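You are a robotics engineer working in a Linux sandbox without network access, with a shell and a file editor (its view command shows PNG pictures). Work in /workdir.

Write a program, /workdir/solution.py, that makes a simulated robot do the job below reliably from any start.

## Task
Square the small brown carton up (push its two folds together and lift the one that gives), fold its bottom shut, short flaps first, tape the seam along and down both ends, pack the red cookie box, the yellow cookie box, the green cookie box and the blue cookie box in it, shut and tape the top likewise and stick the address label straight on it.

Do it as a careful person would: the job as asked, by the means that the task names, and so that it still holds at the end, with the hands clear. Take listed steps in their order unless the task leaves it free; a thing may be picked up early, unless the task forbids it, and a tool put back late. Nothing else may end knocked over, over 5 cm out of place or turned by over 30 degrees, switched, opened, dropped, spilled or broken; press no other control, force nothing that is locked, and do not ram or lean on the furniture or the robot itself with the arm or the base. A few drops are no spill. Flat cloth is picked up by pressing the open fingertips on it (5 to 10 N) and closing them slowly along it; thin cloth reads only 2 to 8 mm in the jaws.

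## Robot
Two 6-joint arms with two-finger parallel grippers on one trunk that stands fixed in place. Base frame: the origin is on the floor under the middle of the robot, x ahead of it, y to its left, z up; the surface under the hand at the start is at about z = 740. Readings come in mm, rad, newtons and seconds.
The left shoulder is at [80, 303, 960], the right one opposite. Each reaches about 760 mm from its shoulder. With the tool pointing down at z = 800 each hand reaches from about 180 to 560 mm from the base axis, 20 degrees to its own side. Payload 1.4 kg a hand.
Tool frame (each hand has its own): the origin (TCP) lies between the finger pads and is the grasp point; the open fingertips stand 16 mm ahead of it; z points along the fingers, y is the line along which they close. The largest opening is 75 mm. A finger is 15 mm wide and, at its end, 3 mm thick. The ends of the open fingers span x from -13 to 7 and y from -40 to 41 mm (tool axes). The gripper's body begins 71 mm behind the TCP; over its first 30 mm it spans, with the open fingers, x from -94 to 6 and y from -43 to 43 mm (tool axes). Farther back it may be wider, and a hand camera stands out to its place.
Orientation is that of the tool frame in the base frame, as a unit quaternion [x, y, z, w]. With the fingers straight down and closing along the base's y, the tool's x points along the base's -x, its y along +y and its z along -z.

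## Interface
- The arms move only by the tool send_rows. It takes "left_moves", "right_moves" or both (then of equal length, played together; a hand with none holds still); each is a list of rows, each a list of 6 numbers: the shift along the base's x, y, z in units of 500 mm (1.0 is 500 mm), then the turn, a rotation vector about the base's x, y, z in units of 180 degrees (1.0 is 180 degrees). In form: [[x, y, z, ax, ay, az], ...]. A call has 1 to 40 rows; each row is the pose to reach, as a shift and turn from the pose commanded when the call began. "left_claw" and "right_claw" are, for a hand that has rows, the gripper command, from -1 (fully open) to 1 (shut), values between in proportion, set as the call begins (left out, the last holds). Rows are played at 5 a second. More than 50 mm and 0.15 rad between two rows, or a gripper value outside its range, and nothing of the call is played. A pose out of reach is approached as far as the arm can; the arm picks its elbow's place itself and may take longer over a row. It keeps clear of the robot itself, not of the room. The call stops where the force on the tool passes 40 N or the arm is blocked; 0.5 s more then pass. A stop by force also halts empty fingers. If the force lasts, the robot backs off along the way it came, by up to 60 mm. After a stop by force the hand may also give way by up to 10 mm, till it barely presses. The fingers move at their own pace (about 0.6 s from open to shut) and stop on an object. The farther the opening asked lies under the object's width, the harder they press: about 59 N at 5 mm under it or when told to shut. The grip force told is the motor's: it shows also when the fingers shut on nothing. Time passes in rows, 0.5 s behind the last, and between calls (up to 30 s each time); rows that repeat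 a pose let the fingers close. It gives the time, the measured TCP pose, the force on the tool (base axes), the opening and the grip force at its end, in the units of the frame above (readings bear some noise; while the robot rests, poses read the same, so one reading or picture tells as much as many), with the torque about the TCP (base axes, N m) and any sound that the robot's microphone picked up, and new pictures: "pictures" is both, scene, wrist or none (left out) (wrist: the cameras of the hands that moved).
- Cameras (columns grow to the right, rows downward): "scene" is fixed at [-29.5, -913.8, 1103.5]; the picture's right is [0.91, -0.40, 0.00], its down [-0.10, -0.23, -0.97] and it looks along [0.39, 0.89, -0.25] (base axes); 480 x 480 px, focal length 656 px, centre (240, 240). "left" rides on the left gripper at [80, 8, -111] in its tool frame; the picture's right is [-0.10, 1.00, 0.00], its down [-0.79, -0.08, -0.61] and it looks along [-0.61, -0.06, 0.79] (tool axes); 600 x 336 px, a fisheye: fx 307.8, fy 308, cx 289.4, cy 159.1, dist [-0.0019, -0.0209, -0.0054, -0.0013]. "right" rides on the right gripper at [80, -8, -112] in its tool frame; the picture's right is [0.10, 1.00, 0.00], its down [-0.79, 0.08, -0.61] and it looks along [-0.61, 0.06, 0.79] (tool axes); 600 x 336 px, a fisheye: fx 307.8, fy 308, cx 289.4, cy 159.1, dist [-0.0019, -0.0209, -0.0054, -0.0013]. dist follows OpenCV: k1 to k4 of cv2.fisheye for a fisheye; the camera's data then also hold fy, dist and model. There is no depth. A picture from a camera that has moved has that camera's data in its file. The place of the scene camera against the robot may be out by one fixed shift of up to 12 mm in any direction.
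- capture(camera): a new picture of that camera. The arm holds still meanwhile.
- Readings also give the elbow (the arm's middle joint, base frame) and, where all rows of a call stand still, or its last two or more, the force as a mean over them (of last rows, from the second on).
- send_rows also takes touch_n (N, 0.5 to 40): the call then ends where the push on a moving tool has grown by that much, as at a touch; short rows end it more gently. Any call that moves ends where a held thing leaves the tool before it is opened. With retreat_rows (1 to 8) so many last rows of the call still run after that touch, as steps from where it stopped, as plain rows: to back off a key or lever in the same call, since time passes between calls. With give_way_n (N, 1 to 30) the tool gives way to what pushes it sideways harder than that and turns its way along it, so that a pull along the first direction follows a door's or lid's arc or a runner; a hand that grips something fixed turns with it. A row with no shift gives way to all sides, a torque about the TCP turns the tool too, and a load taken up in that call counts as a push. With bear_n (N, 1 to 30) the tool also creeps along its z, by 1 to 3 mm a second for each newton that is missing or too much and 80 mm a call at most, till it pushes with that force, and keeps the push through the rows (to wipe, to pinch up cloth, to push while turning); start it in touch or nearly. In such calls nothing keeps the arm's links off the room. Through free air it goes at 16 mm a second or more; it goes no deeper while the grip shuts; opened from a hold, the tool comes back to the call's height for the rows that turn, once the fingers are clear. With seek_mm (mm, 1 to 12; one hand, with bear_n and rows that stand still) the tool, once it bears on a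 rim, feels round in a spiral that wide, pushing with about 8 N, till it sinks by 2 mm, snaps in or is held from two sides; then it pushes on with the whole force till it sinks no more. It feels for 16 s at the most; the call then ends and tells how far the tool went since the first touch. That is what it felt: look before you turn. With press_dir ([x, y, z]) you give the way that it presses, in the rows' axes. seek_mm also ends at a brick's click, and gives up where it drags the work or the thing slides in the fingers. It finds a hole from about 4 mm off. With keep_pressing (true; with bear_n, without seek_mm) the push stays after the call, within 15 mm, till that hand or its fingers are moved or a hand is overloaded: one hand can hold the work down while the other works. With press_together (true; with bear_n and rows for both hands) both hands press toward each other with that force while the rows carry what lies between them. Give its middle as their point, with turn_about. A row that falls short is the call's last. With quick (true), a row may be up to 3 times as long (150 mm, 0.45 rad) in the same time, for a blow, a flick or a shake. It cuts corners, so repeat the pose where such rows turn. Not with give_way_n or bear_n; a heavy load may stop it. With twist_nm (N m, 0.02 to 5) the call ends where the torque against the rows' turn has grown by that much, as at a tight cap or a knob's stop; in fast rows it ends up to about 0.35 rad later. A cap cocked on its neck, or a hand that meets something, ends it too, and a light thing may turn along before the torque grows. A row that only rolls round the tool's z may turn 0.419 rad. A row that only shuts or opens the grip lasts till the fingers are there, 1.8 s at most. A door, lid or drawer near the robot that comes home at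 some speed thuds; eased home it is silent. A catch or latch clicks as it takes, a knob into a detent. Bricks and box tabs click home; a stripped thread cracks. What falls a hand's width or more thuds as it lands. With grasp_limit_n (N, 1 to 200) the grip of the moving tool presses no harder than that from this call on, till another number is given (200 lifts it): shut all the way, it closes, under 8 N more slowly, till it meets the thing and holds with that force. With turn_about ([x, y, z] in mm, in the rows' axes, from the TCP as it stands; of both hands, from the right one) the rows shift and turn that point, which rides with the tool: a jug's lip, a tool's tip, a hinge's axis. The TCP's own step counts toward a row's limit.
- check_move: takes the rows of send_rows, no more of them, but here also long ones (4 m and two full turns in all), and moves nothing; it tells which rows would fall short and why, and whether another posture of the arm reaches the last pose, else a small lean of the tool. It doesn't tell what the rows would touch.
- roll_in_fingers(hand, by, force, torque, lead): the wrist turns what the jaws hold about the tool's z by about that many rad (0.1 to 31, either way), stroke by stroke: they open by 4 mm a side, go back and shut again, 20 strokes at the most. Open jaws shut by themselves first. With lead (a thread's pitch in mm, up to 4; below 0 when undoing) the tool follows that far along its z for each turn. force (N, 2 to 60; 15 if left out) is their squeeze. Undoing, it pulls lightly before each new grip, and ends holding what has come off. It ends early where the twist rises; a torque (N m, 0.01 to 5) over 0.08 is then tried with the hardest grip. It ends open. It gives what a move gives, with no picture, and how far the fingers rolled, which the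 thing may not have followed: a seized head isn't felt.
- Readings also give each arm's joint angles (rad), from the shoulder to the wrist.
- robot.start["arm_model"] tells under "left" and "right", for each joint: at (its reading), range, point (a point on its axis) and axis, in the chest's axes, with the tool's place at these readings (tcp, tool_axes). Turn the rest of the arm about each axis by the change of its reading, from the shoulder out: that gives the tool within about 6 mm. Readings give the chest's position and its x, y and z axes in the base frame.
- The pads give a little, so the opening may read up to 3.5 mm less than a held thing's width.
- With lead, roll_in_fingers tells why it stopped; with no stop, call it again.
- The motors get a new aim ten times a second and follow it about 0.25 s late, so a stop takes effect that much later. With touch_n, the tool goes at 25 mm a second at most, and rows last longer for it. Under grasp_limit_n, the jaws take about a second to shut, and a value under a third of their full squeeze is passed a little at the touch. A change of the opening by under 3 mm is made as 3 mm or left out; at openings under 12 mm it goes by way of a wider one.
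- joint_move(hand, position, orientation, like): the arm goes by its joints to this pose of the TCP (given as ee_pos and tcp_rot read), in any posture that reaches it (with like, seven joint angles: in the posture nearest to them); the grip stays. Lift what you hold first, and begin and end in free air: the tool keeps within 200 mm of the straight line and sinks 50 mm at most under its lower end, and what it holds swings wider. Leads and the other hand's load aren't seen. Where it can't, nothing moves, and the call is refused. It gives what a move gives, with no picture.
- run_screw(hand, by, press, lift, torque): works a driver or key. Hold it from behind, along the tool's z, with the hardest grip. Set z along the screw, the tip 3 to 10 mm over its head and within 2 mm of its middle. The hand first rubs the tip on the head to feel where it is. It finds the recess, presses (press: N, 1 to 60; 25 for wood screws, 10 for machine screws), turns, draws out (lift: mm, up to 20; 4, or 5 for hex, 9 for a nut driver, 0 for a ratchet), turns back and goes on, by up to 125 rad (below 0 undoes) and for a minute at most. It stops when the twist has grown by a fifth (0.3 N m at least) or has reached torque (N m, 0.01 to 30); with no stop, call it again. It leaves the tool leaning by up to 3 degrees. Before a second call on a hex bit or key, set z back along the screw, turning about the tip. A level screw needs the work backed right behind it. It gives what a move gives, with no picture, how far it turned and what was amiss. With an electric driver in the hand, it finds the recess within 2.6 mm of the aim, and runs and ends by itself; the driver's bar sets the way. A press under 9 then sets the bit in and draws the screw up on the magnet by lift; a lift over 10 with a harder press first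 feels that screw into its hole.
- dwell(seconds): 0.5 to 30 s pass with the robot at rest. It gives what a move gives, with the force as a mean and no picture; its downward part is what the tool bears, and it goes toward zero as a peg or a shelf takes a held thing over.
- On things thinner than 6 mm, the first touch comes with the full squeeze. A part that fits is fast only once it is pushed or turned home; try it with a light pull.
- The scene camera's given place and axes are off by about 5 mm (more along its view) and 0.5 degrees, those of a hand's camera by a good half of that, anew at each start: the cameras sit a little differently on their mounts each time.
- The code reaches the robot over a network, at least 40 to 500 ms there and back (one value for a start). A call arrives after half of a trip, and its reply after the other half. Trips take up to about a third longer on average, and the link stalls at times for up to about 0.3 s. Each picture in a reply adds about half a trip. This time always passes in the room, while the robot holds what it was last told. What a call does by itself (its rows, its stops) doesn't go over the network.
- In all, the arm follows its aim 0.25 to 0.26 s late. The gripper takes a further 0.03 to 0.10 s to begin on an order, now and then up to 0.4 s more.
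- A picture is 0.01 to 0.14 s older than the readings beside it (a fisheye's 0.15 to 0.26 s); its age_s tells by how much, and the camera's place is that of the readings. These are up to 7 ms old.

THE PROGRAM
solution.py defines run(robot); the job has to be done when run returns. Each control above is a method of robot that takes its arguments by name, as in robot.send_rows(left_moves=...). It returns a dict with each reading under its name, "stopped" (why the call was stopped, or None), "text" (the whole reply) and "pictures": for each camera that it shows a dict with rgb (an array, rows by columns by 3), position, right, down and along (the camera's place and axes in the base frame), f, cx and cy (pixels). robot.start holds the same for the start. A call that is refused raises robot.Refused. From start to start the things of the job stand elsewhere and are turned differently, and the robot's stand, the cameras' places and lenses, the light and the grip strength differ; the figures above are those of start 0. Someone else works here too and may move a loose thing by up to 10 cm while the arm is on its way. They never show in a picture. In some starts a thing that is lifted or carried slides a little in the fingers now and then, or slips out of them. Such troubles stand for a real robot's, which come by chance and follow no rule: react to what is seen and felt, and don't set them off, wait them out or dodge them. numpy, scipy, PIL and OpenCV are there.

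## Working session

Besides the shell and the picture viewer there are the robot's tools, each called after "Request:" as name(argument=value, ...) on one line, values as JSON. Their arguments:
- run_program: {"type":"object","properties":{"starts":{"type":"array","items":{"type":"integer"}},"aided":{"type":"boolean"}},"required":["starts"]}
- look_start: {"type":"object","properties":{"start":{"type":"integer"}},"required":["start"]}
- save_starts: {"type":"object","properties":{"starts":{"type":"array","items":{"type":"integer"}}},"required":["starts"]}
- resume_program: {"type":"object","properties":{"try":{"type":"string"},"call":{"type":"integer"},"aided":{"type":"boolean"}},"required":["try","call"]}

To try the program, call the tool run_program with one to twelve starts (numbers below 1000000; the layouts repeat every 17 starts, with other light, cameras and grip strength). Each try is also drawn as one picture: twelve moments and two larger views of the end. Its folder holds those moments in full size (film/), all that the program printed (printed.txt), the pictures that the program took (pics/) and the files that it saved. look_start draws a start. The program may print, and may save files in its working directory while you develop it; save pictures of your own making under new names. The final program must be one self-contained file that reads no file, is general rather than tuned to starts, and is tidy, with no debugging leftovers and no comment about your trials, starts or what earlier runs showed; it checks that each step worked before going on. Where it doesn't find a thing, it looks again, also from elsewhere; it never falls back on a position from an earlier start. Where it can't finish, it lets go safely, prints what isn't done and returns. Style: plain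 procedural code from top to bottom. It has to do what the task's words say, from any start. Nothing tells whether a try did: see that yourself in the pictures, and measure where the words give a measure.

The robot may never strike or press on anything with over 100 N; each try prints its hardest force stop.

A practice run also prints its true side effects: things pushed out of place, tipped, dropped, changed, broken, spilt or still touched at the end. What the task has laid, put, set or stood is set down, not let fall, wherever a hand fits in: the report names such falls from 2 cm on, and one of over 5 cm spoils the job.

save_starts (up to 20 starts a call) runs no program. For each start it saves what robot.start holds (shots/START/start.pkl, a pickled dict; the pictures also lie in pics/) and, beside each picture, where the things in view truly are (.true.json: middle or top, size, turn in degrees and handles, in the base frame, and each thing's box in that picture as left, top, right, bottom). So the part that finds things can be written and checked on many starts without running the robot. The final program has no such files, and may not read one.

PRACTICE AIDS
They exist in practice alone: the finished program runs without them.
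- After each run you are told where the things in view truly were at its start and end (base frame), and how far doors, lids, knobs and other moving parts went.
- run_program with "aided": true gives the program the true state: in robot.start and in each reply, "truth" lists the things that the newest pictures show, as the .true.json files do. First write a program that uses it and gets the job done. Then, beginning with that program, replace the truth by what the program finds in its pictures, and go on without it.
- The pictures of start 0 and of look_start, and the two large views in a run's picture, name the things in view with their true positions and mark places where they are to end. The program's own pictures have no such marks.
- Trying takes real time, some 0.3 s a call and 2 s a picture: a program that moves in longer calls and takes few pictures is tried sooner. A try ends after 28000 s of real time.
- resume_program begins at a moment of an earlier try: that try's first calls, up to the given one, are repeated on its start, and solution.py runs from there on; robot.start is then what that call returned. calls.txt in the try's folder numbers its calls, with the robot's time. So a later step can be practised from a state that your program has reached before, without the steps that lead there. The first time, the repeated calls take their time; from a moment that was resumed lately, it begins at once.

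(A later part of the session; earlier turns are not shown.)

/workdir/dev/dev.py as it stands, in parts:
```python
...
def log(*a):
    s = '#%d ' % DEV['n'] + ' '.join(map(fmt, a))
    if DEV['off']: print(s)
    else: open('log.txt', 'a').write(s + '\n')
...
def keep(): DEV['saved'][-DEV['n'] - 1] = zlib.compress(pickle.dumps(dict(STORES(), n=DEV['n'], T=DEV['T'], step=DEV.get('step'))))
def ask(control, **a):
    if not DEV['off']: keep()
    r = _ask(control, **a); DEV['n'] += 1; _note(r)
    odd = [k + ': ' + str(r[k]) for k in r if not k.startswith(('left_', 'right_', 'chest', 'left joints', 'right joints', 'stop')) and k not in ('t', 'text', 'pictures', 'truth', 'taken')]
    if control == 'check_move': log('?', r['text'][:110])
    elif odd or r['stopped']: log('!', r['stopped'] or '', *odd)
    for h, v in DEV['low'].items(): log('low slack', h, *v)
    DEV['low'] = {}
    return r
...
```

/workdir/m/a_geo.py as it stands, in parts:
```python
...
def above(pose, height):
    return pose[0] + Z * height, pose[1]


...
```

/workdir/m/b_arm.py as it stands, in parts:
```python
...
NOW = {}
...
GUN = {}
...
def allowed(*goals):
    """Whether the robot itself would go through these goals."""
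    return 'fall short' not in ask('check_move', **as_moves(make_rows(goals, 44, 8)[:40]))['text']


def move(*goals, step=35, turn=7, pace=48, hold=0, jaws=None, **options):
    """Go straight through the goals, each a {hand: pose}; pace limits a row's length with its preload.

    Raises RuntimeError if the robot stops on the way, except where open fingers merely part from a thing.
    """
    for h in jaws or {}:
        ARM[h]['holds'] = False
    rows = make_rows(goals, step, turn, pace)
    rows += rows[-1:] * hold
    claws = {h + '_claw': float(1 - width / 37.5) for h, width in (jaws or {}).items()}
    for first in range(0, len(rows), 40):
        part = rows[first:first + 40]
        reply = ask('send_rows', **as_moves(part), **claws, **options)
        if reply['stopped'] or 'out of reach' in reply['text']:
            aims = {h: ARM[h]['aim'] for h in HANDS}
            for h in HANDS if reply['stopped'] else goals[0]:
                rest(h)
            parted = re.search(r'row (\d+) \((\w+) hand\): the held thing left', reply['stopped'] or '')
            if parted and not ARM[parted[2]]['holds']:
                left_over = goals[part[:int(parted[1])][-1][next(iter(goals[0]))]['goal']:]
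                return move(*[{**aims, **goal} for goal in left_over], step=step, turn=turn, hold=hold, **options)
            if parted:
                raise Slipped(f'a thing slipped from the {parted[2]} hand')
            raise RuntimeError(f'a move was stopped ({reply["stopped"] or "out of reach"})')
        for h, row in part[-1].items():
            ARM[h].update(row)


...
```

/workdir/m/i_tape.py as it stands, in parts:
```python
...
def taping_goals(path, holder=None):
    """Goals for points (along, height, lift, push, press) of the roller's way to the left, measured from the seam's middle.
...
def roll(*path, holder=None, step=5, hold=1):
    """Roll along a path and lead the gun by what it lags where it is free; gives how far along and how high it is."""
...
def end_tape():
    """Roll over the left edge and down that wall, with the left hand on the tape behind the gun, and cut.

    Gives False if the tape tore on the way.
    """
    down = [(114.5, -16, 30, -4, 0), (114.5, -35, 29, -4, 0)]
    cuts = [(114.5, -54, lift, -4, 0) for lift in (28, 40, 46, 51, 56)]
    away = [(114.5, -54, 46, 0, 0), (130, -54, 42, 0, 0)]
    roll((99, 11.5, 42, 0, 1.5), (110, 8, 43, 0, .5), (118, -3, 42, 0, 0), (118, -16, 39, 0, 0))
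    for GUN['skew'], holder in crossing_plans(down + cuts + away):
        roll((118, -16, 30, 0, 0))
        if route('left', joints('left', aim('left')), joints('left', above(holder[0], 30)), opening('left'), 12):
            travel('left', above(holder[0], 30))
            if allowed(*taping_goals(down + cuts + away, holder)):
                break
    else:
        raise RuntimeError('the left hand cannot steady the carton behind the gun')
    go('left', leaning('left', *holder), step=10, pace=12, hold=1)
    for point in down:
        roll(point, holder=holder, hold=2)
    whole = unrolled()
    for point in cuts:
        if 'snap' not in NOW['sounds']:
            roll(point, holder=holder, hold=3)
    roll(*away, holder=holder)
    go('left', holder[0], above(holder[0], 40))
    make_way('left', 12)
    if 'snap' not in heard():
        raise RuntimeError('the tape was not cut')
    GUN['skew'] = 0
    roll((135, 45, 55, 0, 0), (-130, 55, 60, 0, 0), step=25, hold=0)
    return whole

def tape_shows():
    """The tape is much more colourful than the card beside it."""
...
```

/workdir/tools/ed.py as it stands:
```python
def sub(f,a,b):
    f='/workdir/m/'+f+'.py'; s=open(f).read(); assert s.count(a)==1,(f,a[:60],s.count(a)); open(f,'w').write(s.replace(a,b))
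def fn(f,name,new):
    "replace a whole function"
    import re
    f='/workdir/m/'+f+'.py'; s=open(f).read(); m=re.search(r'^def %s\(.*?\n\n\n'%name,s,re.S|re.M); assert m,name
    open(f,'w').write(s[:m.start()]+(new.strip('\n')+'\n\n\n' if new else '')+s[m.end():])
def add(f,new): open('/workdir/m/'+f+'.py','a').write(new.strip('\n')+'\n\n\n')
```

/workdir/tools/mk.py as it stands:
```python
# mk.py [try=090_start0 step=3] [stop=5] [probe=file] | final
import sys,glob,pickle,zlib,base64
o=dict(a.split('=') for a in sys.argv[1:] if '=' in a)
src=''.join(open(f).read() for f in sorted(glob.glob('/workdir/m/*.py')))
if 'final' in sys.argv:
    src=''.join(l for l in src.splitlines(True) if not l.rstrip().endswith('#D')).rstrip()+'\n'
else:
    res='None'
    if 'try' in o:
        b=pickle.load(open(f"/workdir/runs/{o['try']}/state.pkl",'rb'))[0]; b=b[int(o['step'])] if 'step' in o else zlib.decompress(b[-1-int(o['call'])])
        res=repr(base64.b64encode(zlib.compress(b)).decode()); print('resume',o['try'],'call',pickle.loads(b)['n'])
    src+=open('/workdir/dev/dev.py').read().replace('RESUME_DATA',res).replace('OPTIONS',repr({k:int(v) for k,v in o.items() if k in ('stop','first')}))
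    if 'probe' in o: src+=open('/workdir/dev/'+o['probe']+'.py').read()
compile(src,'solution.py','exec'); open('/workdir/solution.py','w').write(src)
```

```bash
cd /workdir; cat > /tmp/e.py <<'E'
exec(open('tools/ed.py').read())
sub('b_arm','''def ask(control''','''class FellShort(RuntimeError):
    """The robot has kept a hand from its pose, for want of reach or of room."""


def ask(control''')
sub('b_arm','''            raise RuntimeError(f'a move was stopped ({reply["stopped"] or "out of reach"})')''','''            raise RuntimeError(f'a move was stopped ({reply["stopped"]})') if reply['stopped'] else FellShort('a move fell short')''')
sub('i_tape','''    """
    down = [(114.5, -16''','''    """
    def roll_on(*path, hold):
        for GUN['lead'] in (GUN['lead'], checked_lead):
            with suppress(FellShort):
                return roll(*path, holder=holder, hold=hold)

    down = [(114.5, -16''')
sub('i_tape','''            if allowed(*taping_goals(down + cuts + away, holder)):
                break''','''            goals, checked_lead = taping_goals(down + cuts + away, holder), GUN['lead']
            if allowed(*goals, {**goals[-1], 'left': above(holder[0], 40)}):
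                break''')
sub('i_tape','roll(point, holder=holder, hold=2)','roll_on(point, hold=2)')
sub('i_tape','roll(point, holder=holder, hold=3)','roll_on(point, hold=3)')
sub('i_tape','roll(*away, holder=holder)','roll_on(*away, hold=1)')
E
python3 /tmp/e.py; cat dev/dev.py | head -120
```

```text
import pickle, base64, zlib, time, traceback
np.set_printoptions(precision=1, suppress=True, linewidth=190)
DEV = dict(n=0, T={}, now={}, off=False, fits=[], opt=OPTIONS, resume=RESUME_DATA, saved={}, low={}, views=[], nfit=0)
def fmt(a): return ('%.1f' % a if abs(a) >= 2 else '%.2f' % a) if isinstance(a, (float, np.floating)) else ' '.join(str(a).split()).replace('[ ', '[')
def log(*a):
    s = '#%d ' % DEV['n'] + ' '.join(map(fmt, a))
    if DEV['off']: print(s)
    else: open('log.txt', 'a').write(s + '\n')
def why(h, q, w=None):
    names = list(SOLID) + ['arm']; g = {k: round(float(clearance(h, q, w, [x for x in names if x != k]))) for k in names}
    return {k: v for k, v in sorted(g.items(), key=lambda x: x[1])[:2]}
def watch(h, pose):
    s = slack(h, pose)
    if s < min(3, DEV['low'].get(h, (9,))[0]): DEV['low'][h] = (s, np.degrees(joints(h, pose)).round())
def show_fit(views, boxes, found):
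    ims = []
    for v, (m, e, n, _) in list(zip(views, found))[-(99 if DEV['off'] else 4):]:
        im = v['rgb'].copy(); im[v['open'] < .5] //= 2
        for p in e: cv2.circle(im, np.round(p).astype(int).tolist(), 2, (255, 0, 255), -1)
        for p in pixels(v, mark_points(boxes, m)[0]): cv2.circle(im, np.round(p).astype(int).tolist(), 1, (0, 255, 0), -1)
        ims.append(im)
    DEV['fits'] = ims
    if not DEV['off'] and ims:
        DEV['nfit'] += 1; cv2.imwrite('fit%03d_%02d.jpg' % (DEV['n'], DEV['nfit'] % 100), np.hstack(ims)[..., ::-1])
def _note(r):
    if r.get('truth') is not None:
        DEV['now'] = {t['name'].replace('small brown carton', 'c').replace(' cookie box', '').replace('red tape ', '').replace('address ', '').strip(): {k: v for k, v in t.items() if k != 'box'} for t in r['truth']}; DEV['T'].update(DEV['now'])
_ask = ask
def keep(): DEV['saved'][-DEV['n'] - 1] = zlib.compress(pickle.dumps(dict(STORES(), n=DEV['n'], T=DEV['T'], step=DEV.get('step'))))
def ask(control, **a):
    if not DEV['off']: keep()
    r = _ask(control, **a); DEV['n'] += 1; _note(r)
    odd = [k + ': ' + str(r[k]) for k in r if not k.startswith(('left_', 'right_', 'chest', 'left joints', 'right joints', 'stop')) and k not in ('t', 'text', 'pictures', 'truth', 'taken')]
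    if control == 'check_move': log('?', r['text'][:110])
    elif odd or r['stopped']: log('!', r['stopped'] or '', *odd)
    for h, v in DEV['low'].items(): log('low slack', h, *v)
    DEV['low'] = {}
    return r
_develop = develop
def develop(hand, picture):
    if not DEV['off']: DEV['views'].append((DEV['n'], hand, dict(picture, rgb=cv2.imencode('.png', picture['rgb'])[1]), {k: v for k, v in NOW.items() if k not in ('pictures', 'truth', 'text', 'arm_model', 'view')}, dict(DEV['T'])))
    return _develop(hand, picture)
def truth(name):
    t = DEV['T'].get(name)
    return t and '%s%s y%s t%s' % ('' if name in DEV['now'] else '(old)', vec(*t['centre']), t.get('yaw'), t.get('tilt'))
STORES = lambda: {k: v for k, v in globals().items() if k in ('ARM', 'PLACE', 'SOLID', 'CARTON', 'GUN', 'ROOM')}
def run(robot):
    begin(robot); _note(robot.start); first = 0
    if DEV['resume']:
        st = pickle.loads(zlib.decompress(base64.b64decode(DEV['resume'])))
        for k, v in STORES().items(): v.clear(); v.update(st.get(k, {}))
        if 'carton' in PLACE: set_carton()
        DEV['n'] = st['n']; DEV['T'] = {**st['T'], **DEV['T']}; first = DEV['opt'].get('first', st['step'])
    try:
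        for k in range(first, len(STEPS) + 1):
            DEV['step'] = k; DEV['saved'][k] = pickle.dumps(dict(STORES(), n=DEV['n'], T=DEV['T'], step=k))
            if k == len(STEPS) or k == DEV['opt'].get('stop'): print('OK to', k, '#', DEV['n']); break
            log('==', k, STEPS[k][0], 't %.0f cpu %.0f' % (NOW['t'], time.process_time())); STEPS[k][1](*STEPS[k][2:])
        if 'probe' in globals(): probe()
    except Exception as e:
        log(repr(e) + str([(f.name, f.line[:40]) for f in traceback.extract_tb(e.__traceback__)][:0:-1]) if not isinstance(e, RuntimeError) else 'FAIL %s %s' % (e, [f.name for f in traceback.extract_tb(e.__traceback__)][1:])); print('FAIL', k, '#', DEV['n'], str(e)[:100])
    keep(); pickle.dump((DEV['saved'], DEV['views'], STORES()), open('state.pkl', 'wb'))
def tplace(name):
    T = DEV['T']
    if name == 'flat':
        if 'c' not in T: return None
        p = vec(*T['c']['centre'][:2], T['c']['yaw']); return vec(*spot(p, 75)[:2], p[2])
    if name == 'carton': return tcarton() and vec(*tcarton()[0][:2], tcarton()[1])
    t = T.get({'leaflet': 'carton leaflet'}.get(name, name))
    return t and vec(*t['centre'][:2], t['yaw'] + 90 * (name in ('label', 'leaflet')))
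def miss(name, place):
    t = tplace(name)
    if t is None: return ''
    d = place[:3] - t; d[2] = wrap(d[2], 180 if name in COOKIES + ('carton',) else 360); return 'miss ' + fmt(d)
def tcarton():
    T = DEV['T']
    if 'c left wall' not in T or 'c right wall' not in T: return None
    a, b = vec(*T['c left wall']['centre']), vec(*T['c right wall']['centre']); return (a + b) / 2, yaw_of(b - a)
def state(tag='', hands=HANDS):
    T = DEV['now']; o = []
    for h in hands:
        d = where(h)[0] + 16 * where(h)[1][:, 2] - aim(h)[0] - 16 * aim(h)[1][:, 2]
        o.append('%s d%s F%s w%.0f' % (h[0], fmt(d.round().astype(int)), fmt(np.round(NOW[h + '_ft_force']).astype(int)), opening(h)))
    if 'c left wall' in T and 'c right wall' in T: o.append('mid %s y%.0f' % (fmt(tcarton()[0].round().astype(int)), tcarton()[1]))
    if 'c' in T: o.append('t%s' % T['c']['tilt'])
    w = [T[k]['now'] if k != 'c back wall' else 180 - T[k]['now'] for k in ('c left wall', 'c right wall', 'c back wall') if k in T]
    if w: o.append('th%.0f' % w[0])
    o += [k.split()[1][0].upper() + k.split()[2][0] + '%.0f' % T[k]['now'] for k in sorted(T) if 'flap' in k and abs(T[k]['now']) > 2.5 and (abs(T[k]['now'] - 90) > 2.5 or CARTON.get('rim') == 175 or 'top' in k)]
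    if not DEV.get('dry'): log(tag, *o)
def gunstate(tag=''):
    if DEV.get('dry') or 'c inside' not in DEV['T']: return
    p, R = where('right'); G = R @ GUN['grip'][1].T; o = p - G @ GUN['grip'][0]; t = DEV['T']['gun']; c = DEV['T']['c inside']
    m = tcarton(); T = DEV['now']
    F = rz(m[1] + 180 * (abs(wrap(m[1] + 90)) < 90)); top = vec(*m[0][:2], TABLE + CARTON['rim'] + 3); r = (o + G @ ROLLER - top) @ F
    d = vec(*t['handles'][0]) - t['centre']; e = np.degrees(np.arctan2(d[2], length(d[:2]))) + 10.95
    e0 = np.degrees(np.arctan2(-G[2, 0], -G[:, 0] @ F[:, 0]))
    tr = (t['centre'] + G @ rz(e - e0) @ ROLLER - top + 2 * Z) @ F if 0 else (t['centre'] + rotation(-F[:, 1] * np.radians(e - e0)) @ G @ ROLLER - top + 2 * Z) @ F
    log(tag, 'rol', r.round().astype(int), 'true', tr.round().astype(int), 'e%.0f t%s' % (e, t['tilt']), 'c', m[0][:2].round().astype(int), round(m[1]),
        *[k.split()[1][0].upper() + k.split()[2][0] + '%.0f' % T[k]['now'] for k in sorted(T) if 'flap' in k and abs(T[k]['now']) > 2.5 and abs(T[k]['now'] - 90) > 2.5])
```

```bash
cd /workdir; cat > dev/p.py <<'E'
def probe():
    NOW['sounds']='rip'; log('end', end_tape(), tape_shows())
E
python3 tools/mk.py try=137_start51 call=238 first=6 stop=6 probe=p
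```

```text
resume 137_start51 call 238
```

Request:
resume_program(try="137_start51", call=238, aided=true)

```text
start 51: the program ran to its end; ended at 490 s after 28 calls; force stops 0; side effects: tape gun is still touched; picture: runs/138_start51/film.png
truly, at the start (base frame, mm): small brown carton middle [350.0, 84.0, 741.0], turned -99.0 degrees; red cookie box middle [305.0, 311.0, 759.0], turned -77.0 degrees; small brown carton inside top [306.0, 91.0, 818.0], turned -99.0 degrees; yellow cookie box middle [413.0, 425.0, 759.0], turned -144.0 degrees; green cookie box middle [437.0, 292.0, 759.0], turned -54.0 degrees; blue cookie box middle [534.0, 454.0, 759.0], turned 179.0 degrees; address label middle [371.0, -434.0, 815.0], turned -90.0 degrees; small brown carton back bottom flap middle [239.0, -50.0, 750.0], turned to 0.0 degrees (shut 90.0, open 0.0); small brown carton front bottom flap middle [263.0, 98.0, 741.0], turned to 0.0 degrees (shut 90.0, open 0.0); small brown carton left bottom flap middle [271.0, 122.0, 748.0], turned to 0.0 degrees (shut 90.0, open 0.0); small brown carton back wall middle [326.0, -64.0, 750.0], turned to 178.0 degrees (shut 90.0, open 0.0); small brown carton left wall middle [354.0, 108.0, 748.0], turned to 2.0 degrees (shut 90.0, open 0.0); small brown carton back top flap middle [413.0, -78.0, 750.0], turned to 0.0 degrees (shut 90.0, open 0.0); small brown carton front top flap middle [437.0, 70.0, 741.0], turned to 0.0 degrees (shut 90.0, open 0.0); small brown carton left top flap middle [437.0, 95.0, 748.0], turned to 0.0 degrees (shut 90.0, open 0.0); red tape gun middle [444.0, -260.0, 769.0], turned 20.0 degrees
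truly, at the end (base frame, mm): small brown carton middle [339.0, -16.0, 865.0], turned -94.0 degrees; red cookie box middle [305.0, 311.0, 759.0], turned -77.0 degrees; small brown carton inside top [415.0, -22.0, 910.0], turned -94.0 degrees; yellow cookie box middle [413.0, 425.0, 759.0], turned -144.0 degrees; green cookie box middle [339.0, 488.0, 759.0], turned 20.0 degrees; blue cookie box middle [534.0, 454.0, 759.0], turned 179.0 degrees; address label middle [371.0, -434.0, 815.0], turned -90.0 degrees; red tape gun middle [398.0, -126.0, 1125.0], turned -93.0 degrees; small brown carton right bottom flap middle [412.0, -89.0, 912.0], turned to 90.0 degrees (shut 90.0, open 0.0); small brown carton front bottom flap middle [377.0, -19.0, 915.0], turned to 90.3 degrees (shut 90.0, open 0.0); small brown carton back bottom flap middle [453.0, -32.0, 915.0], turned to 90.3 degrees (shut 90.0, open 0.0); small brown carton left bottom flap middle [418.0, 38.0, 912.0], turned to 90.0 degrees (shut 90.0, open 0.0); small brown carton right wall middle [407.0, -127.0, 865.0], turned to 87.4 degrees (shut 90.0, open 0.0); small brown carton left wall middle [423.0, 76.0, 865.0], turned to 87.4 degrees (shut 90.0, open 0.0); small brown carton front top flap middle [338.0, -16.0, 778.0], turned to -1.4 degrees (shut 90.0, open 0.0); small brown carton left top flap middle [423.0, 76.0, 781.0], turned to 0.0 degrees (shut 90.0, open 0.0)
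truly, parts that move: small brown carton back bottom flap turns from 90 (shut) to 0 (open) degrees: 0 at the start, -8.3 to 90.3 on the way, 90.3 at the end; small brown carton front bottom flap turns from 90 (shut) to 0 (open) degrees: 0 at the start, -0.5 to 90.3 on the way, 90.3 at the end; small brown carton left bottom flap turns from 90 (shut) to 0 (open) degrees: 0 at the start, -0.6 to 151.9 on the way, 90 at the end; small brown carton back wall turns from 90 (shut) to 0 (open) degrees: 178 at the start, 45 to 178 on the way, 92.6 at the end; small brown carton left wall turns from 90 (shut) to 0 (open) degrees: 2 at the start, 2 to 135 on the way, 87.4 at the end; small brown carton back top flap turns from 90 (shut) to 0 (open) degrees: 0 at the start, 0 to 8.2 on the way, 1.5 at the end; small brown carton front top flap turns from 90 (shut) to 0 (open) degrees: 0 at the start, -3 to 5 on the way, -1.4 at the end; small brown carton left top flap turns from 90 (shut) to 0 (open) degrees: 0 at the start, 0 to 0 on the way, 0 at the end
OK to 6 # 238
```

```bash
cd /workdir; grep -v seat runs/138*/log.txt | cut -c1-200 | tail -24
```

```text
#240 (118, -16, 39, 0, 0) rol [124 -3 -12] true [125 -1 -13] e40 t90 c [410 -22] -95
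#240 plans [(16, 2), (12, 2), (10, 4), (9, 2), (8, 6)]
#242 (118, -16, 30, 0, 0) rol [123 2 -16] true [120 3 -14] e31 t90 c [410 -22] -95
#244 ? every row is in reach
#246 !  heard: rip
#247 (114.5, -16, 30, -4, 0) rol [114 6 -22] true [118 10 -24] e31 t90 c [412 -23] -96 Bt4 Ft-3
#249 (114.5, -35, 29, -4, 0) rol [114 11 -27] true [118 14 -28] e31 t91 c [412 -23] -96 Bt4 Ft-3
#250 !  heard: rip
#251 (114.5, -54, 28, -4, 0) rol [115 -1 -51] true [119 3 -53] e29 t91 c [412 -23] -96 Bt4 Ft-3
#253 (114.5, -54, 40, -4, 0) rol [115 9 -62] true [118 13 -63] e40 t91 c [412 -23] -96 Bt4 Ft-3
#254 !  heard: snap
#255 (114.5, -54, 46, -4, 0) rol [116 1 -60] true [118 6 -60] e47 t91 c [412 -23] -96 Bt4 Ft-3
#257 (130, -54, 42, 0, 0) rol [135 9 -47] true [134 10 -48] e44 t91 c [412 -23] -96 Bt4 Ft-3
#261 (-130, 55, 60, 0, 0) rol [-125 -6 57] true [-123 -1 59] e62 t91 c [412 -24] -96
#265 carton [413.3 -25.9 -94.7 -0.3] 0.95 miss [-1.7 -0.4 -0.2]
#265 tape 0.82 0.38
#266 end True True
```

```bash
cd /workdir; rm dev/p.py; python3 tools/mk.py
```

```text
(no output)
```

Request:
run_program(starts=[52,59,62,63,66,67], aided=true)

```text
start 52: the program ran to its end; ended at 1078 s after 539 calls; force stops 0; side effects: none; picture: runs/139_start52/film.png
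truly, at the start (base frame, mm): red cookie box middle [355.0, 397.0, 759.0], turned 170.0 degrees; small brown carton inside top [368.0, 88.0, 818.0], turned -90.0 degrees; yellow cookie box middle [361.0, 302.0, 759.0], turned 106.0 degrees; green cookie box middle [568.0, 343.0, 759.0], turned 70.0 degrees; blue cookie box middle [588.0, 241.0, 759.0], turned -162.0 degrees; address label middle [493.0, -393.0, 815.0], turned -90.0 degrees; small brown carton back bottom flap middle [323.0, -62.0, 750.0], turned to 0.0 degrees (shut 90.0, open 0.0); small brown carton back wall middle [411.0, -63.0, 750.0], turned to 178.0 degrees (shut 90.0, open 0.0); small brown carton front bottom flap middle [324.0, 88.0, 741.0], turned to 0.0 degrees (shut 90.0, open 0.0); small brown carton left bottom flap middle [328.0, 113.0, 748.0], turned to 0.0 degrees (shut 90.0, open 0.0); small brown carton left wall middle [412.0, 112.0, 748.0], turned to 2.0 degrees (shut 90.0, open 0.0); small brown carton back top flap middle [499.0, -63.0, 750.0], turned to 0.0 degrees (shut 90.0, open 0.0); red tape gun middle [418.0, -269.0, 769.0], turned 10.0 degrees; small brown carton front top flap middle [500.0, 87.0, 741.0], turned to 0.0 degrees (shut 90.0, open 0.0); small brown carton left top flap middle [497.0, 112.0, 748.0], turned to 0.0 degrees (shut 90.0, open 0.0)
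truly, at the end (base frame, mm): small brown carton middle [484.0, -17.0, 791.0], turned -88.0 degrees; address label middle [378.0, -21.0, 843.0], turned 2.0 degrees; small brown carton right top flap middle [408.0, -85.0, 838.0], turned to 90.0 degrees (shut 90.0, open 0.0); small brown carton left top flap middle [407.0, 42.0, 838.0], turned to 90.0 degrees (shut 90.0, open 0.0); small brown carton back top flap middle [369.0, -26.0, 841.0], turned to 90.3 degrees (shut 90.0, open 0.0); small brown carton right wall middle [410.0, -123.0, 791.0], turned to 87.6 degrees (shut 90.0, open 0.0); small brown carton left wall middle [405.0, 80.0, 791.0], turned to 87.6 degrees (shut 90.0, open 0.0); small brown carton front top flap middle [446.0, -18.0, 841.0], turned to 90.0 degrees (shut 90.0, open 0.0); red tape gun middle [412.0, -269.0, 769.0], turned 10.0 degrees
truly, parts that move: small brown carton back bottom flap turns from 90 (shut) to 0 (open) degrees: 0 at the start, -8.5 to 90.3 on the way, 90 at the end; small brown carton back wall turns from 90 (shut) to 0 (open) degrees: 178 at the start, 45 to 178 on the way, 92.4 at the end; small brown carton front bottom flap turns from 90 (shut) to 0 (open) degrees: 0 at the start, 0 to 90.3 on the way, 90 at the end; small brown carton left bottom flap turns from 90 (shut) to 0 (open) degrees: 0 at the start, -0.1 to 152.4 on the way, 89.7 at the end; small brown carton left wall turns from 90 (shut) to 0 (open) degrees: 2 at the start, 2 to 135 on the way, 87.6 at the end; small brown carton back top flap turns from 90 (shut) to 0 (open) degrees: 0 at the start, 0 to 90.3 on the way, 90.3 at the end; small brown carton front top flap turns from 90 (shut) to 0 (open) degrees: 0 at the start, -6 to 90 on the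 way, 90 at the end; small brown carton left top flap turns from 90 (shut) to 0 (open) degrees: 0 at the start, -0.2 to 134.4 on the way, 90 at the end
OK to 16 # 539

start 59: the program ran to its end; ended at 383 s after 164 calls; force stops 0; side effects: none; picture: runs/139_start59/film.png
truly, at the start (base frame, mm): small brown carton middle [401.0, 24.0, 741.0], turned 96.0 degrees; red cookie box middle [408.0, 445.0, 759.0], turned 2.0 degrees; small brown carton inside top [445.0, 28.0, 818.0], turned 96.0 degrees; yellow cookie box middle [539.0, 376.0, 759.0], turned 101.0 degrees; green cookie box middle [653.0, 314.0, 759.0], turned -131.0 degrees; blue cookie box middle [600.0, 201.0, 759.0], turned -85.0 degrees; address label middle [549.0, -397.0, 815.0], turned -99.0 degrees; small brown carton back top flap middle [297.0, 163.0, 750.0], turned to 0.0 degrees (shut 90.0, open 0.0); small brown carton back wall middle [385.0, 173.0, 750.0], turned to 178.0 degrees (shut 90.0, open 0.0); small brown carton back bottom flap middle [472.0, 182.0, 750.0], turned to 0.0 degrees (shut 90.0, open 0.0); small brown carton front top flap middle [313.0, 14.0, 741.0], turned to 0.0 degrees (shut 90.0, open 0.0); red tape gun middle [464.0, -268.0, 769.0], turned -1.0 degrees; small brown carton left top flap middle [319.0, -10.0, 748.0], turned to 0.0 degrees (shut 90.0, open 0.0); small brown carton left wall middle [403.0, -1.0, 748.0], turned to 2.0 degrees (shut 90.0, open 0.0); small brown carton front bottom flap middle [488.0, 33.0, 741.0], turned to 0.0 degrees (shut 90.0, open 0.0); label feeder middle [575.0, -401.0, 777.0], turned -99.0 degrees
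truly, at the end (base frame, mm): small brown carton middle [420.0, 60.0, 741.0], turned -92.0 degrees; red cookie box middle [408.0, 445.0, 759.0], turned 2.0 degrees; small brown carton inside top [375.0, 62.0, 818.0], turned -92.0 degrees; yellow cookie box middle [539.0, 376.0, 759.0], turned 101.0 degrees; green cookie box middle [695.0, 337.0, 759.0], turned -146.0 degrees; blue cookie box middle [616.0, 304.0, 759.0], turned -149.0 degrees; address label middle [549.0, -397.0, 815.0], turned -99.0 degrees; small brown carton left top flap middle [505.0, 85.0, 765.0], turned to 0.3 degrees (shut 90.0, open 0.0); small brown carton left wall middle [421.0, 88.0, 765.0], turned to 15.5 degrees (shut 90.0, open 0.0); small brown carton front top flap middle [508.0, 57.0, 741.0], turned to -0.0 degrees (shut 90.0, open 0.0); small brown carton left bottom flap middle [336.0, 91.0, 765.0], turned to 0.1 degrees (shut 90.0, open 0.0); small brown carton back top flap middle [503.0, -87.0, 785.0], turned to 0.4 degrees (shut 90.0, open 0.0); small brown carton back wall middle [415.0, -84.0, 785.0], turned to 164.5 degrees (shut 90.0, open 0.0); small brown carton right top flap middle [498.0, -115.0, 762.0], turned to 0.0 degrees (shut 90.0, open 0.0); carton leaflet middle [806.0, -36.0, 873.0], turned -90.0 degrees; small brown carton right wall middle [414.0, -113.0, 762.0], turned to 15.5 degrees (shut 90.0, open 0.0)
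truly, parts that move: small brown carton back top flap turns from 90 (shut) to 0 (open) degrees: 0 at the start, 0 to 0.5 on the way, 0.4 at the end; small brown carton back wall turns from 90 (shut) to 0 (open) degrees: 178 at the start, 45 to 178 on the way, 164.5 at the end; small brown carton back bottom flap turns from 90 (shut) to 0 (open) degrees: 0 at the start, 0 to 0.5 on the way, 0.4 at the end; small brown carton front top flap turns from 90 (shut) to 0 (open) degrees: 0 at the start, 0 to 0 on the way, -0 at the end; small brown carton left top flap turns from 90 (shut) to 0 (open) degrees: 0 at the start, 0 to 2.4 on the way, 0.3 at the end; small brown carton left wall turns from 90 (shut) to 0 (open) degrees: 2 at the start, 2 to 135 on the way, 15.5 at the end; small brown carton front bottom flap turns from 90 (shut) to 0 (open) degrees: 0 at the start, 0 to 0.3 on the way, 0.2 at the end; small brown carton left bottom flap turns from 90 (shut) to 0 (open) degrees: 0 at the start, 0 to 0.5 on the way, 0.1 at the end
FAIL 2 # 164 the blue is out of reach

start 62: the program ran to its end; ended at 1258 s after 569 calls; force stops 0; side effects: none; picture: runs/139_start62/film.png
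truly, at the start (base frame, mm): small brown carton middle [397.0, 79.0, 741.0], turned -77.0 degrees; red cookie box middle [505.0, 313.0, 759.0], turned -27.0 degrees; small brown carton inside top [354.0, 69.0, 818.0], turned -77.0 degrees; yellow cookie box middle [397.0, 313.0, 759.0], turned -122.0 degrees; green cookie box middle [615.0, 229.0, 759.0], turned -90.0 degrees; blue cookie box middle [529.0, 465.0, 759.0], turned -179.0 degrees; address label middle [426.0, -418.0, 815.0], turned -104.0 degrees; small brown carton back bottom flap middle [346.0, -87.0, 750.0], turned to 0.0 degrees (shut 90.0, open 0.0); small brown carton front bottom flap middle [312.0, 59.0, 741.0], turned to 0.0 degrees (shut 90.0, open 0.0); small brown carton left bottom flap middle [309.0, 84.0, 748.0], turned to 0.0 degrees (shut 90.0, open 0.0); small brown carton left wall middle [392.0, 103.0, 748.0], turned to 2.0 degrees (shut 90.0, open 0.0); small brown carton back wall middle [432.0, -67.0, 750.0], turned to 178.0 degrees (shut 90.0, open 0.0); small brown carton left top flap middle [474.0, 123.0, 748.0], turned to 0.0 degrees (shut 90.0, open 0.0); small brown carton front top flap middle [483.0, 99.0, 741.0], turned to 0.0 degrees (shut 90.0, open 0.0); small brown carton back top flap middle [518.0, -47.0, 750.0], turned to 0.0 degrees (shut 90.0, open 0.0); red tape gun middle [476.0, -254.0, 769.0], turned 0.0 degrees
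truly, at the end (base frame, mm): small brown carton middle [486.0, -19.0, 791.0], turned -88.0 degrees; address label middle [380.0, -26.0, 843.0], turned 2.0 degrees; small brown carton right top flap middle [411.0, -88.0, 838.0], turned to 90.0 degrees (shut 90.0, open 0.0); small brown carton left top flap middle [409.0, 39.0, 838.0], turned to 90.0 degrees (shut 90.0, open 0.0); small brown carton back top flap middle [372.0, -29.0, 841.0], turned to 90.3 degrees (shut 90.0, open 0.0); small brown carton right wall middle [414.0, -126.0, 791.0], turned to 88.0 degrees (shut 90.0, open 0.0); small brown carton front top flap middle [448.0, -21.0, 841.0], turned to 89.9 degrees (shut 90.0, open 0.0); small brown carton left wall middle [406.0, 77.0, 791.0], turned to 88.0 degrees (shut 90.0, open 0.0)
truly, parts that move: small brown carton back bottom flap turns from 90 (shut) to 0 (open) degrees: 0 at the start, -8.2 to 90.3 on the way, 90 at the end; small brown carton front bottom flap turns from 90 (shut) to 0 (open) degrees: 0 at the start, -0.9 to 90.3 on the way, 90 at the end; small brown carton left bottom flap turns from 90 (shut) to 0 (open) degrees: 0 at the start, -0.2 to 151.9 on the way, 89.7 at the end; small brown carton left wall turns from 90 (shut) to 0 (open) degrees: 2 at the start, 2 to 135 on the way, 88 at the end; small brown carton back wall turns from 90 (shut) to 0 (open) degrees: 178 at the start, 45 to 178 on the way, 92 at the end; small brown carton left top flap turns from 90 (shut) to 0 (open) degrees: 0 at the start, 0 to 134.4 on the way, 90 at the end; small brown carton front top flap turns from 90 (shut) to 0 (open) degrees: 0 at the start, -6.4 to 89.9 on the way, 89.9 at the end; small brown carton back top flap turns from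 90 (shut) to 0 (open) degrees: 0 at the start, -1.5 to 90.3 on the way, 90.3 at the end
OK to 16 # 569

start 63: the program ran to its end; ended at 1198 s after 572 calls; force stops 0; side effects: none; picture: runs/139_start63/film.png
truly, at the start (base frame, mm): red cookie box middle [352.0, 433.0, 759.0], turned -135.0 degrees; small brown carton inside top [435.0, 97.0, 818.0], turned -109.0 degrees; yellow cookie box middle [339.0, 313.0, 759.0], turned -168.0 degrees; green cookie box middle [564.0, 278.0, 759.0], turned 126.0 degrees; blue cookie box middle [532.0, 473.0, 759.0], turned -77.0 degrees; address label middle [574.0, -381.0, 815.0], turned -87.0 degrees; small brown carton back bottom flap middle [345.0, -31.0, 750.0], turned to 0.0 degrees (shut 90.0, open 0.0); small brown carton back wall middle [428.0, -60.0, 750.0], turned to 178.0 degrees (shut 90.0, open 0.0); small brown carton front bottom flap middle [394.0, 111.0, 741.0], turned to 0.0 degrees (shut 90.0, open 0.0); small brown carton left bottom flap middle [406.0, 133.0, 748.0], turned to 0.0 degrees (shut 90.0, open 0.0); small brown carton left wall middle [485.0, 105.0, 748.0], turned to 2.0 degrees (shut 90.0, open 0.0); small brown carton back top flap middle [511.0, -89.0, 750.0], turned to 0.0 degrees (shut 90.0, open 0.0); small brown carton front top flap middle [560.0, 53.0, 741.0], turned to 0.0 degrees (shut 90.0, open 0.0); small brown carton left top flap middle [565.0, 78.0, 748.0], turned to 0.0 degrees (shut 90.0, open 0.0); red tape gun middle [539.0, -241.0, 769.0], turned 15.0 degrees
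truly, at the end (base frame, mm): small brown carton middle [488.0, -21.0, 791.0], turned -90.0 degrees; address label middle [384.0, -21.0, 843.0], turned 1.0 degrees; small brown carton right top flap middle [410.0, -87.0, 838.0], turned to 90.0 degrees (shut 90.0, open 0.0); small brown carton back top flap middle [373.0, -25.0, 841.0], turned to 90.3 degrees (shut 90.0, open 0.0); small brown carton right wall middle [411.0, -125.0, 791.0], turned to 88.0 degrees (shut 90.0, open 0.0); small brown carton left top flap middle [413.0, 41.0, 838.0], turned to 90.0 degrees (shut 90.0, open 0.0); small brown carton front top flap middle [450.0, -21.0, 841.0], turned to 89.8 degrees (shut 90.0, open 0.0)
truly, parts that move: small brown carton back bottom flap turns from 90 (shut) to 0 (open) degrees: 0 at the start, -8.5 to 90.3 on the way, 90 at the end; small brown carton back wall turns from 90 (shut) to 0 (open) degrees: 178 at the start, 45 to 178 on the way, 92 at the end; small brown carton front bottom flap turns from 90 (shut) to 0 (open) degrees: 0 at the start, -0.1 to 90.3 on the way, 90 at the end; small brown carton left bottom flap turns from 90 (shut) to 0 (open) degrees: 0 at the start, 0 to 152.3 on the way, 89.7 at the end; small brown carton left wall turns from 90 (shut) to 0 (open) degrees: 2 at the start, 2 to 135 on the way, 88 at the end; small brown carton back top flap turns from 90 (shut) to 0 (open) degrees: 0 at the start, -0.6 to 90.3 on the way, 90.3 at the end; small brown carton front top flap turns from 90 (shut) to 0 (open) degrees: 0 at the start, -6 to 89.9 on the way, 89.8 at the end; small brown carton left top flap turns from 90 (shut) to 0 (open) degrees: 0 at the start, 0 to 134.4 on the way, 90 at the end
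OK to 16 # 572

start 66: the program ran to its end; ended at 1099 s after 552 calls; force stops 0; side effects: none; picture: runs/139_start66/film.png
truly, at the start (base frame, mm): red cookie box middle [353.0, 408.0, 759.0], turned 174.0 degrees; small brown carton inside top [568.0, 25.0, 818.0], turned 178.0 degrees; yellow cookie box middle [440.0, 176.0, 759.0], turned 9.0 degrees; green cookie box middle [467.0, 403.0, 759.0], turned 161.0 degrees; blue cookie box middle [617.0, 220.0, 759.0], turned 152.0 degrees; address label middle [573.0, -374.0, 815.0], turned -85.0 degrees; small brown carton right top flap middle [388.0, -97.0, 744.0], turned to -0.0 degrees (shut 90.0, open 0.0); small brown carton back top flap middle [413.0, -101.0, 750.0], turned to 0.0 degrees (shut 90.0, open 0.0); small brown carton right wall middle [391.0, -12.0, 744.0], turned to 2.0 degrees (shut 90.0, open 0.0); small brown carton back wall middle [416.0, -13.0, 750.0], turned to 178.0 degrees (shut 90.0, open 0.0); small brown carton right bottom flap middle [395.0, 72.0, 744.0], turned to -0.0 degrees (shut 90.0, open 0.0); small brown carton back bottom flap middle [420.0, 74.0, 750.0], turned to 0.0 degrees (shut 90.0, open 0.0); red tape gun middle [486.0, -257.0, 769.0], turned 15.0 degrees; small brown carton front top flap middle [562.0, -107.0, 741.0], turned to 0.0 degrees (shut 90.0, open 0.0); small brown carton left top flap middle [588.0, -105.0, 748.0], turned to 0.0 degrees (shut 90.0, open 0.0); small brown carton left wall middle [591.0, -21.0, 748.0], turned to 2.0 degrees (shut 90.0, open 0.0)
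truly, at the end (base frame, mm): small brown carton middle [484.0, -14.0, 791.0], turned -87.0 degrees; small brown carton inside top [407.0, -18.0, 747.0], turned -87.0 degrees; address label middle [378.0, -21.0, 843.0], turned 3.0 degrees; small brown carton right top flap middle [410.0, -84.0, 838.0], turned to 90.0 degrees (shut 90.0, open 0.0); small brown carton back top flap middle [369.0, -25.0, 841.0], turned to 90.3 degrees (shut 90.0, open 0.0); small brown carton left top flap middle [405.0, 43.0, 838.0], turned to 90.0 degrees (shut 90.0, open 0.0); small brown carton right wall middle [413.0, -122.0, 791.0], turned to 88.1 degrees (shut 90.0, open 0.0); small brown carton front top flap middle [446.0, -16.0, 841.0], turned to 90.2 degrees (shut 90.0, open 0.0); small brown carton left wall middle [402.0, 81.0, 791.0], turned to 88.1 degrees (shut 90.0, open 0.0); red tape gun middle [475.0, -257.0, 769.0], turned 16.0 degrees
truly, parts that move: small brown carton right top flap turns from 90 (shut) to 0 (open) degrees: -0 at the start, -0.5 to 134.2 on the way, 90 at the end; small brown carton back top flap turns from 90 (shut) to 0 (open) degrees: 0 at the start, -1.2 to 90.3 on the way, 90.3 at the end; small brown carton right wall turns from 90 (shut) to 0 (open) degrees: 2 at the start, 2 to 92.5 on the way, 88.1 at the end; small brown carton back wall turns from 90 (shut) to 0 (open) degrees: 178 at the start, 45 to 178 on the way, 91.9 at the end; small brown carton right bottom flap turns from 90 (shut) to 0 (open) degrees: -0 at the start, -0.1 to 151.7 on the way, 89.7 at the end; small brown carton back bottom flap turns from 90 (shut) to 0 (open) degrees: 0 at the start, -7.7 to 90.3 on the way, 90 at the end; small brown carton front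 top flap turns from 90 (shut) to 0 (open) degrees: 0 at the start, -6.1 to 90.2 on the way, 90.2 at the end; small brown carton left top flap turns from 90 (shut) to 0 (open) degrees: 0 at the start, 0 to 134.4 on the way, 90 at the end
OK to 16 # 552

start 67: the program ran to its end; ended at 1127 s after 576 calls; force stops 0; side effects: none; picture: runs/139_start67/film.png
truly, at the start (base frame, mm): red cookie box middle [495.0, 415.0, 759.0], turned -148.0 degrees; small brown carton inside top [418.0, 87.0, 818.0], turned -95.0 degrees; yellow cookie box middle [644.0, 333.0, 759.0], turned -137.0 degrees; green cookie box middle [387.0, 268.0, 759.0], turned 102.0 degrees; blue cookie box middle [680.0, -14.0, 759.0], turned 97.0 degrees; address label middle [550.0, -449.0, 815.0], turned -94.0 degrees; small brown carton back bottom flap middle [362.0, -59.0, 750.0], turned to 0.0 degrees (shut 90.0, open 0.0); small brown carton right bottom flap middle [363.0, -84.0, 744.0], turned to -0.0 degrees (shut 90.0, open 0.0); small brown carton left bottom flap middle [380.0, 115.0, 748.0], turned to 0.0 degrees (shut 90.0, open 0.0); small brown carton front bottom flap middle [375.0, 90.0, 741.0], turned to 0.0 degrees (shut 90.0, open 0.0); small brown carton back wall middle [449.0, -66.0, 750.0], turned to 178.0 degrees (shut 90.0, open 0.0); small brown carton left wall middle [464.0, 108.0, 748.0], turned to 2.0 degrees (shut 90.0, open 0.0); small brown carton right wall middle [447.0, -92.0, 744.0], turned to 2.0 degrees (shut 90.0, open 0.0); small brown carton left top flap middle [548.0, 101.0, 748.0], turned to 0.0 degrees (shut 90.0, open 0.0); small brown carton back top flap middle [537.0, -74.0, 750.0], turned to 0.0 degrees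 (shut 90.0, open 0.0); small brown carton right top flap middle [532.0, -99.0, 744.0], turned to -0.0 degrees (shut 90.0, open 0.0)
truly, at the end (base frame, mm): small brown carton middle [486.0, -19.0, 791.0], turned -87.0 degrees; address label middle [377.0, -20.0, 843.0], turned 3.0 degrees; small brown carton right top flap middle [413.0, -87.0, 838.0], turned to 90.0 degrees (shut 90.0, open 0.0); small brown carton left top flap middle [407.0, 40.0, 838.0], turned to 90.0 degrees (shut 90.0, open 0.0); small brown carton back top flap middle [372.0, -26.0, 841.0], turned to 90.3 degrees (shut 90.0, open 0.0); small brown carton right wall middle [416.0, -125.0, 791.0], turned to 89.7 degrees (shut 90.0, open 0.0); small brown carton front top flap middle [449.0, -21.0, 841.0], turned to 90.1 degrees (shut 90.0, open 0.0); small brown carton left wall middle [404.0, 78.0, 791.0], turned to 89.7 degrees (shut 90.0, open 0.0)
truly, parts that move: small brown carton back bottom flap turns from 90 (shut) to 0 (open) degrees: 0 at the start, -8.8 to 90.2 on the way, 90 at the end; small brown carton right bottom flap turns from 90 (shut) to 0 (open) degrees: -0 at the start, -0 to 150.5 on the way, 89.7 at the end; small brown carton left bottom flap turns from 90 (shut) to 0 (open) degrees: 0 at the start, -0.5 to 151.5 on the way, 89.7 at the end; small brown carton front bottom flap turns from 90 (shut) to 0 (open) degrees: 0 at the start, -2 to 90.3 on the way, 90 at the end; small brown carton back wall turns from 90 (shut) to 0 (open) degrees: 178 at the start, 45 to 178 on the way, 90.3 at the end; small brown carton left wall turns from 90 (shut) to 0 (open) degrees: 2 at the start, 2 to 135 on the way, 89.7 at the end; small brown carton right wall turns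 from 90 (shut) to 0 (open) degrees: 2 at the start, 2 to 135 on the way, 89.7 at the end; small brown carton left top flap turns from 90 (shut) to 0 (open) degrees: 0 at the start, 0 to 134.4 on the way, 90 at the end
OK to 16 # 576
```

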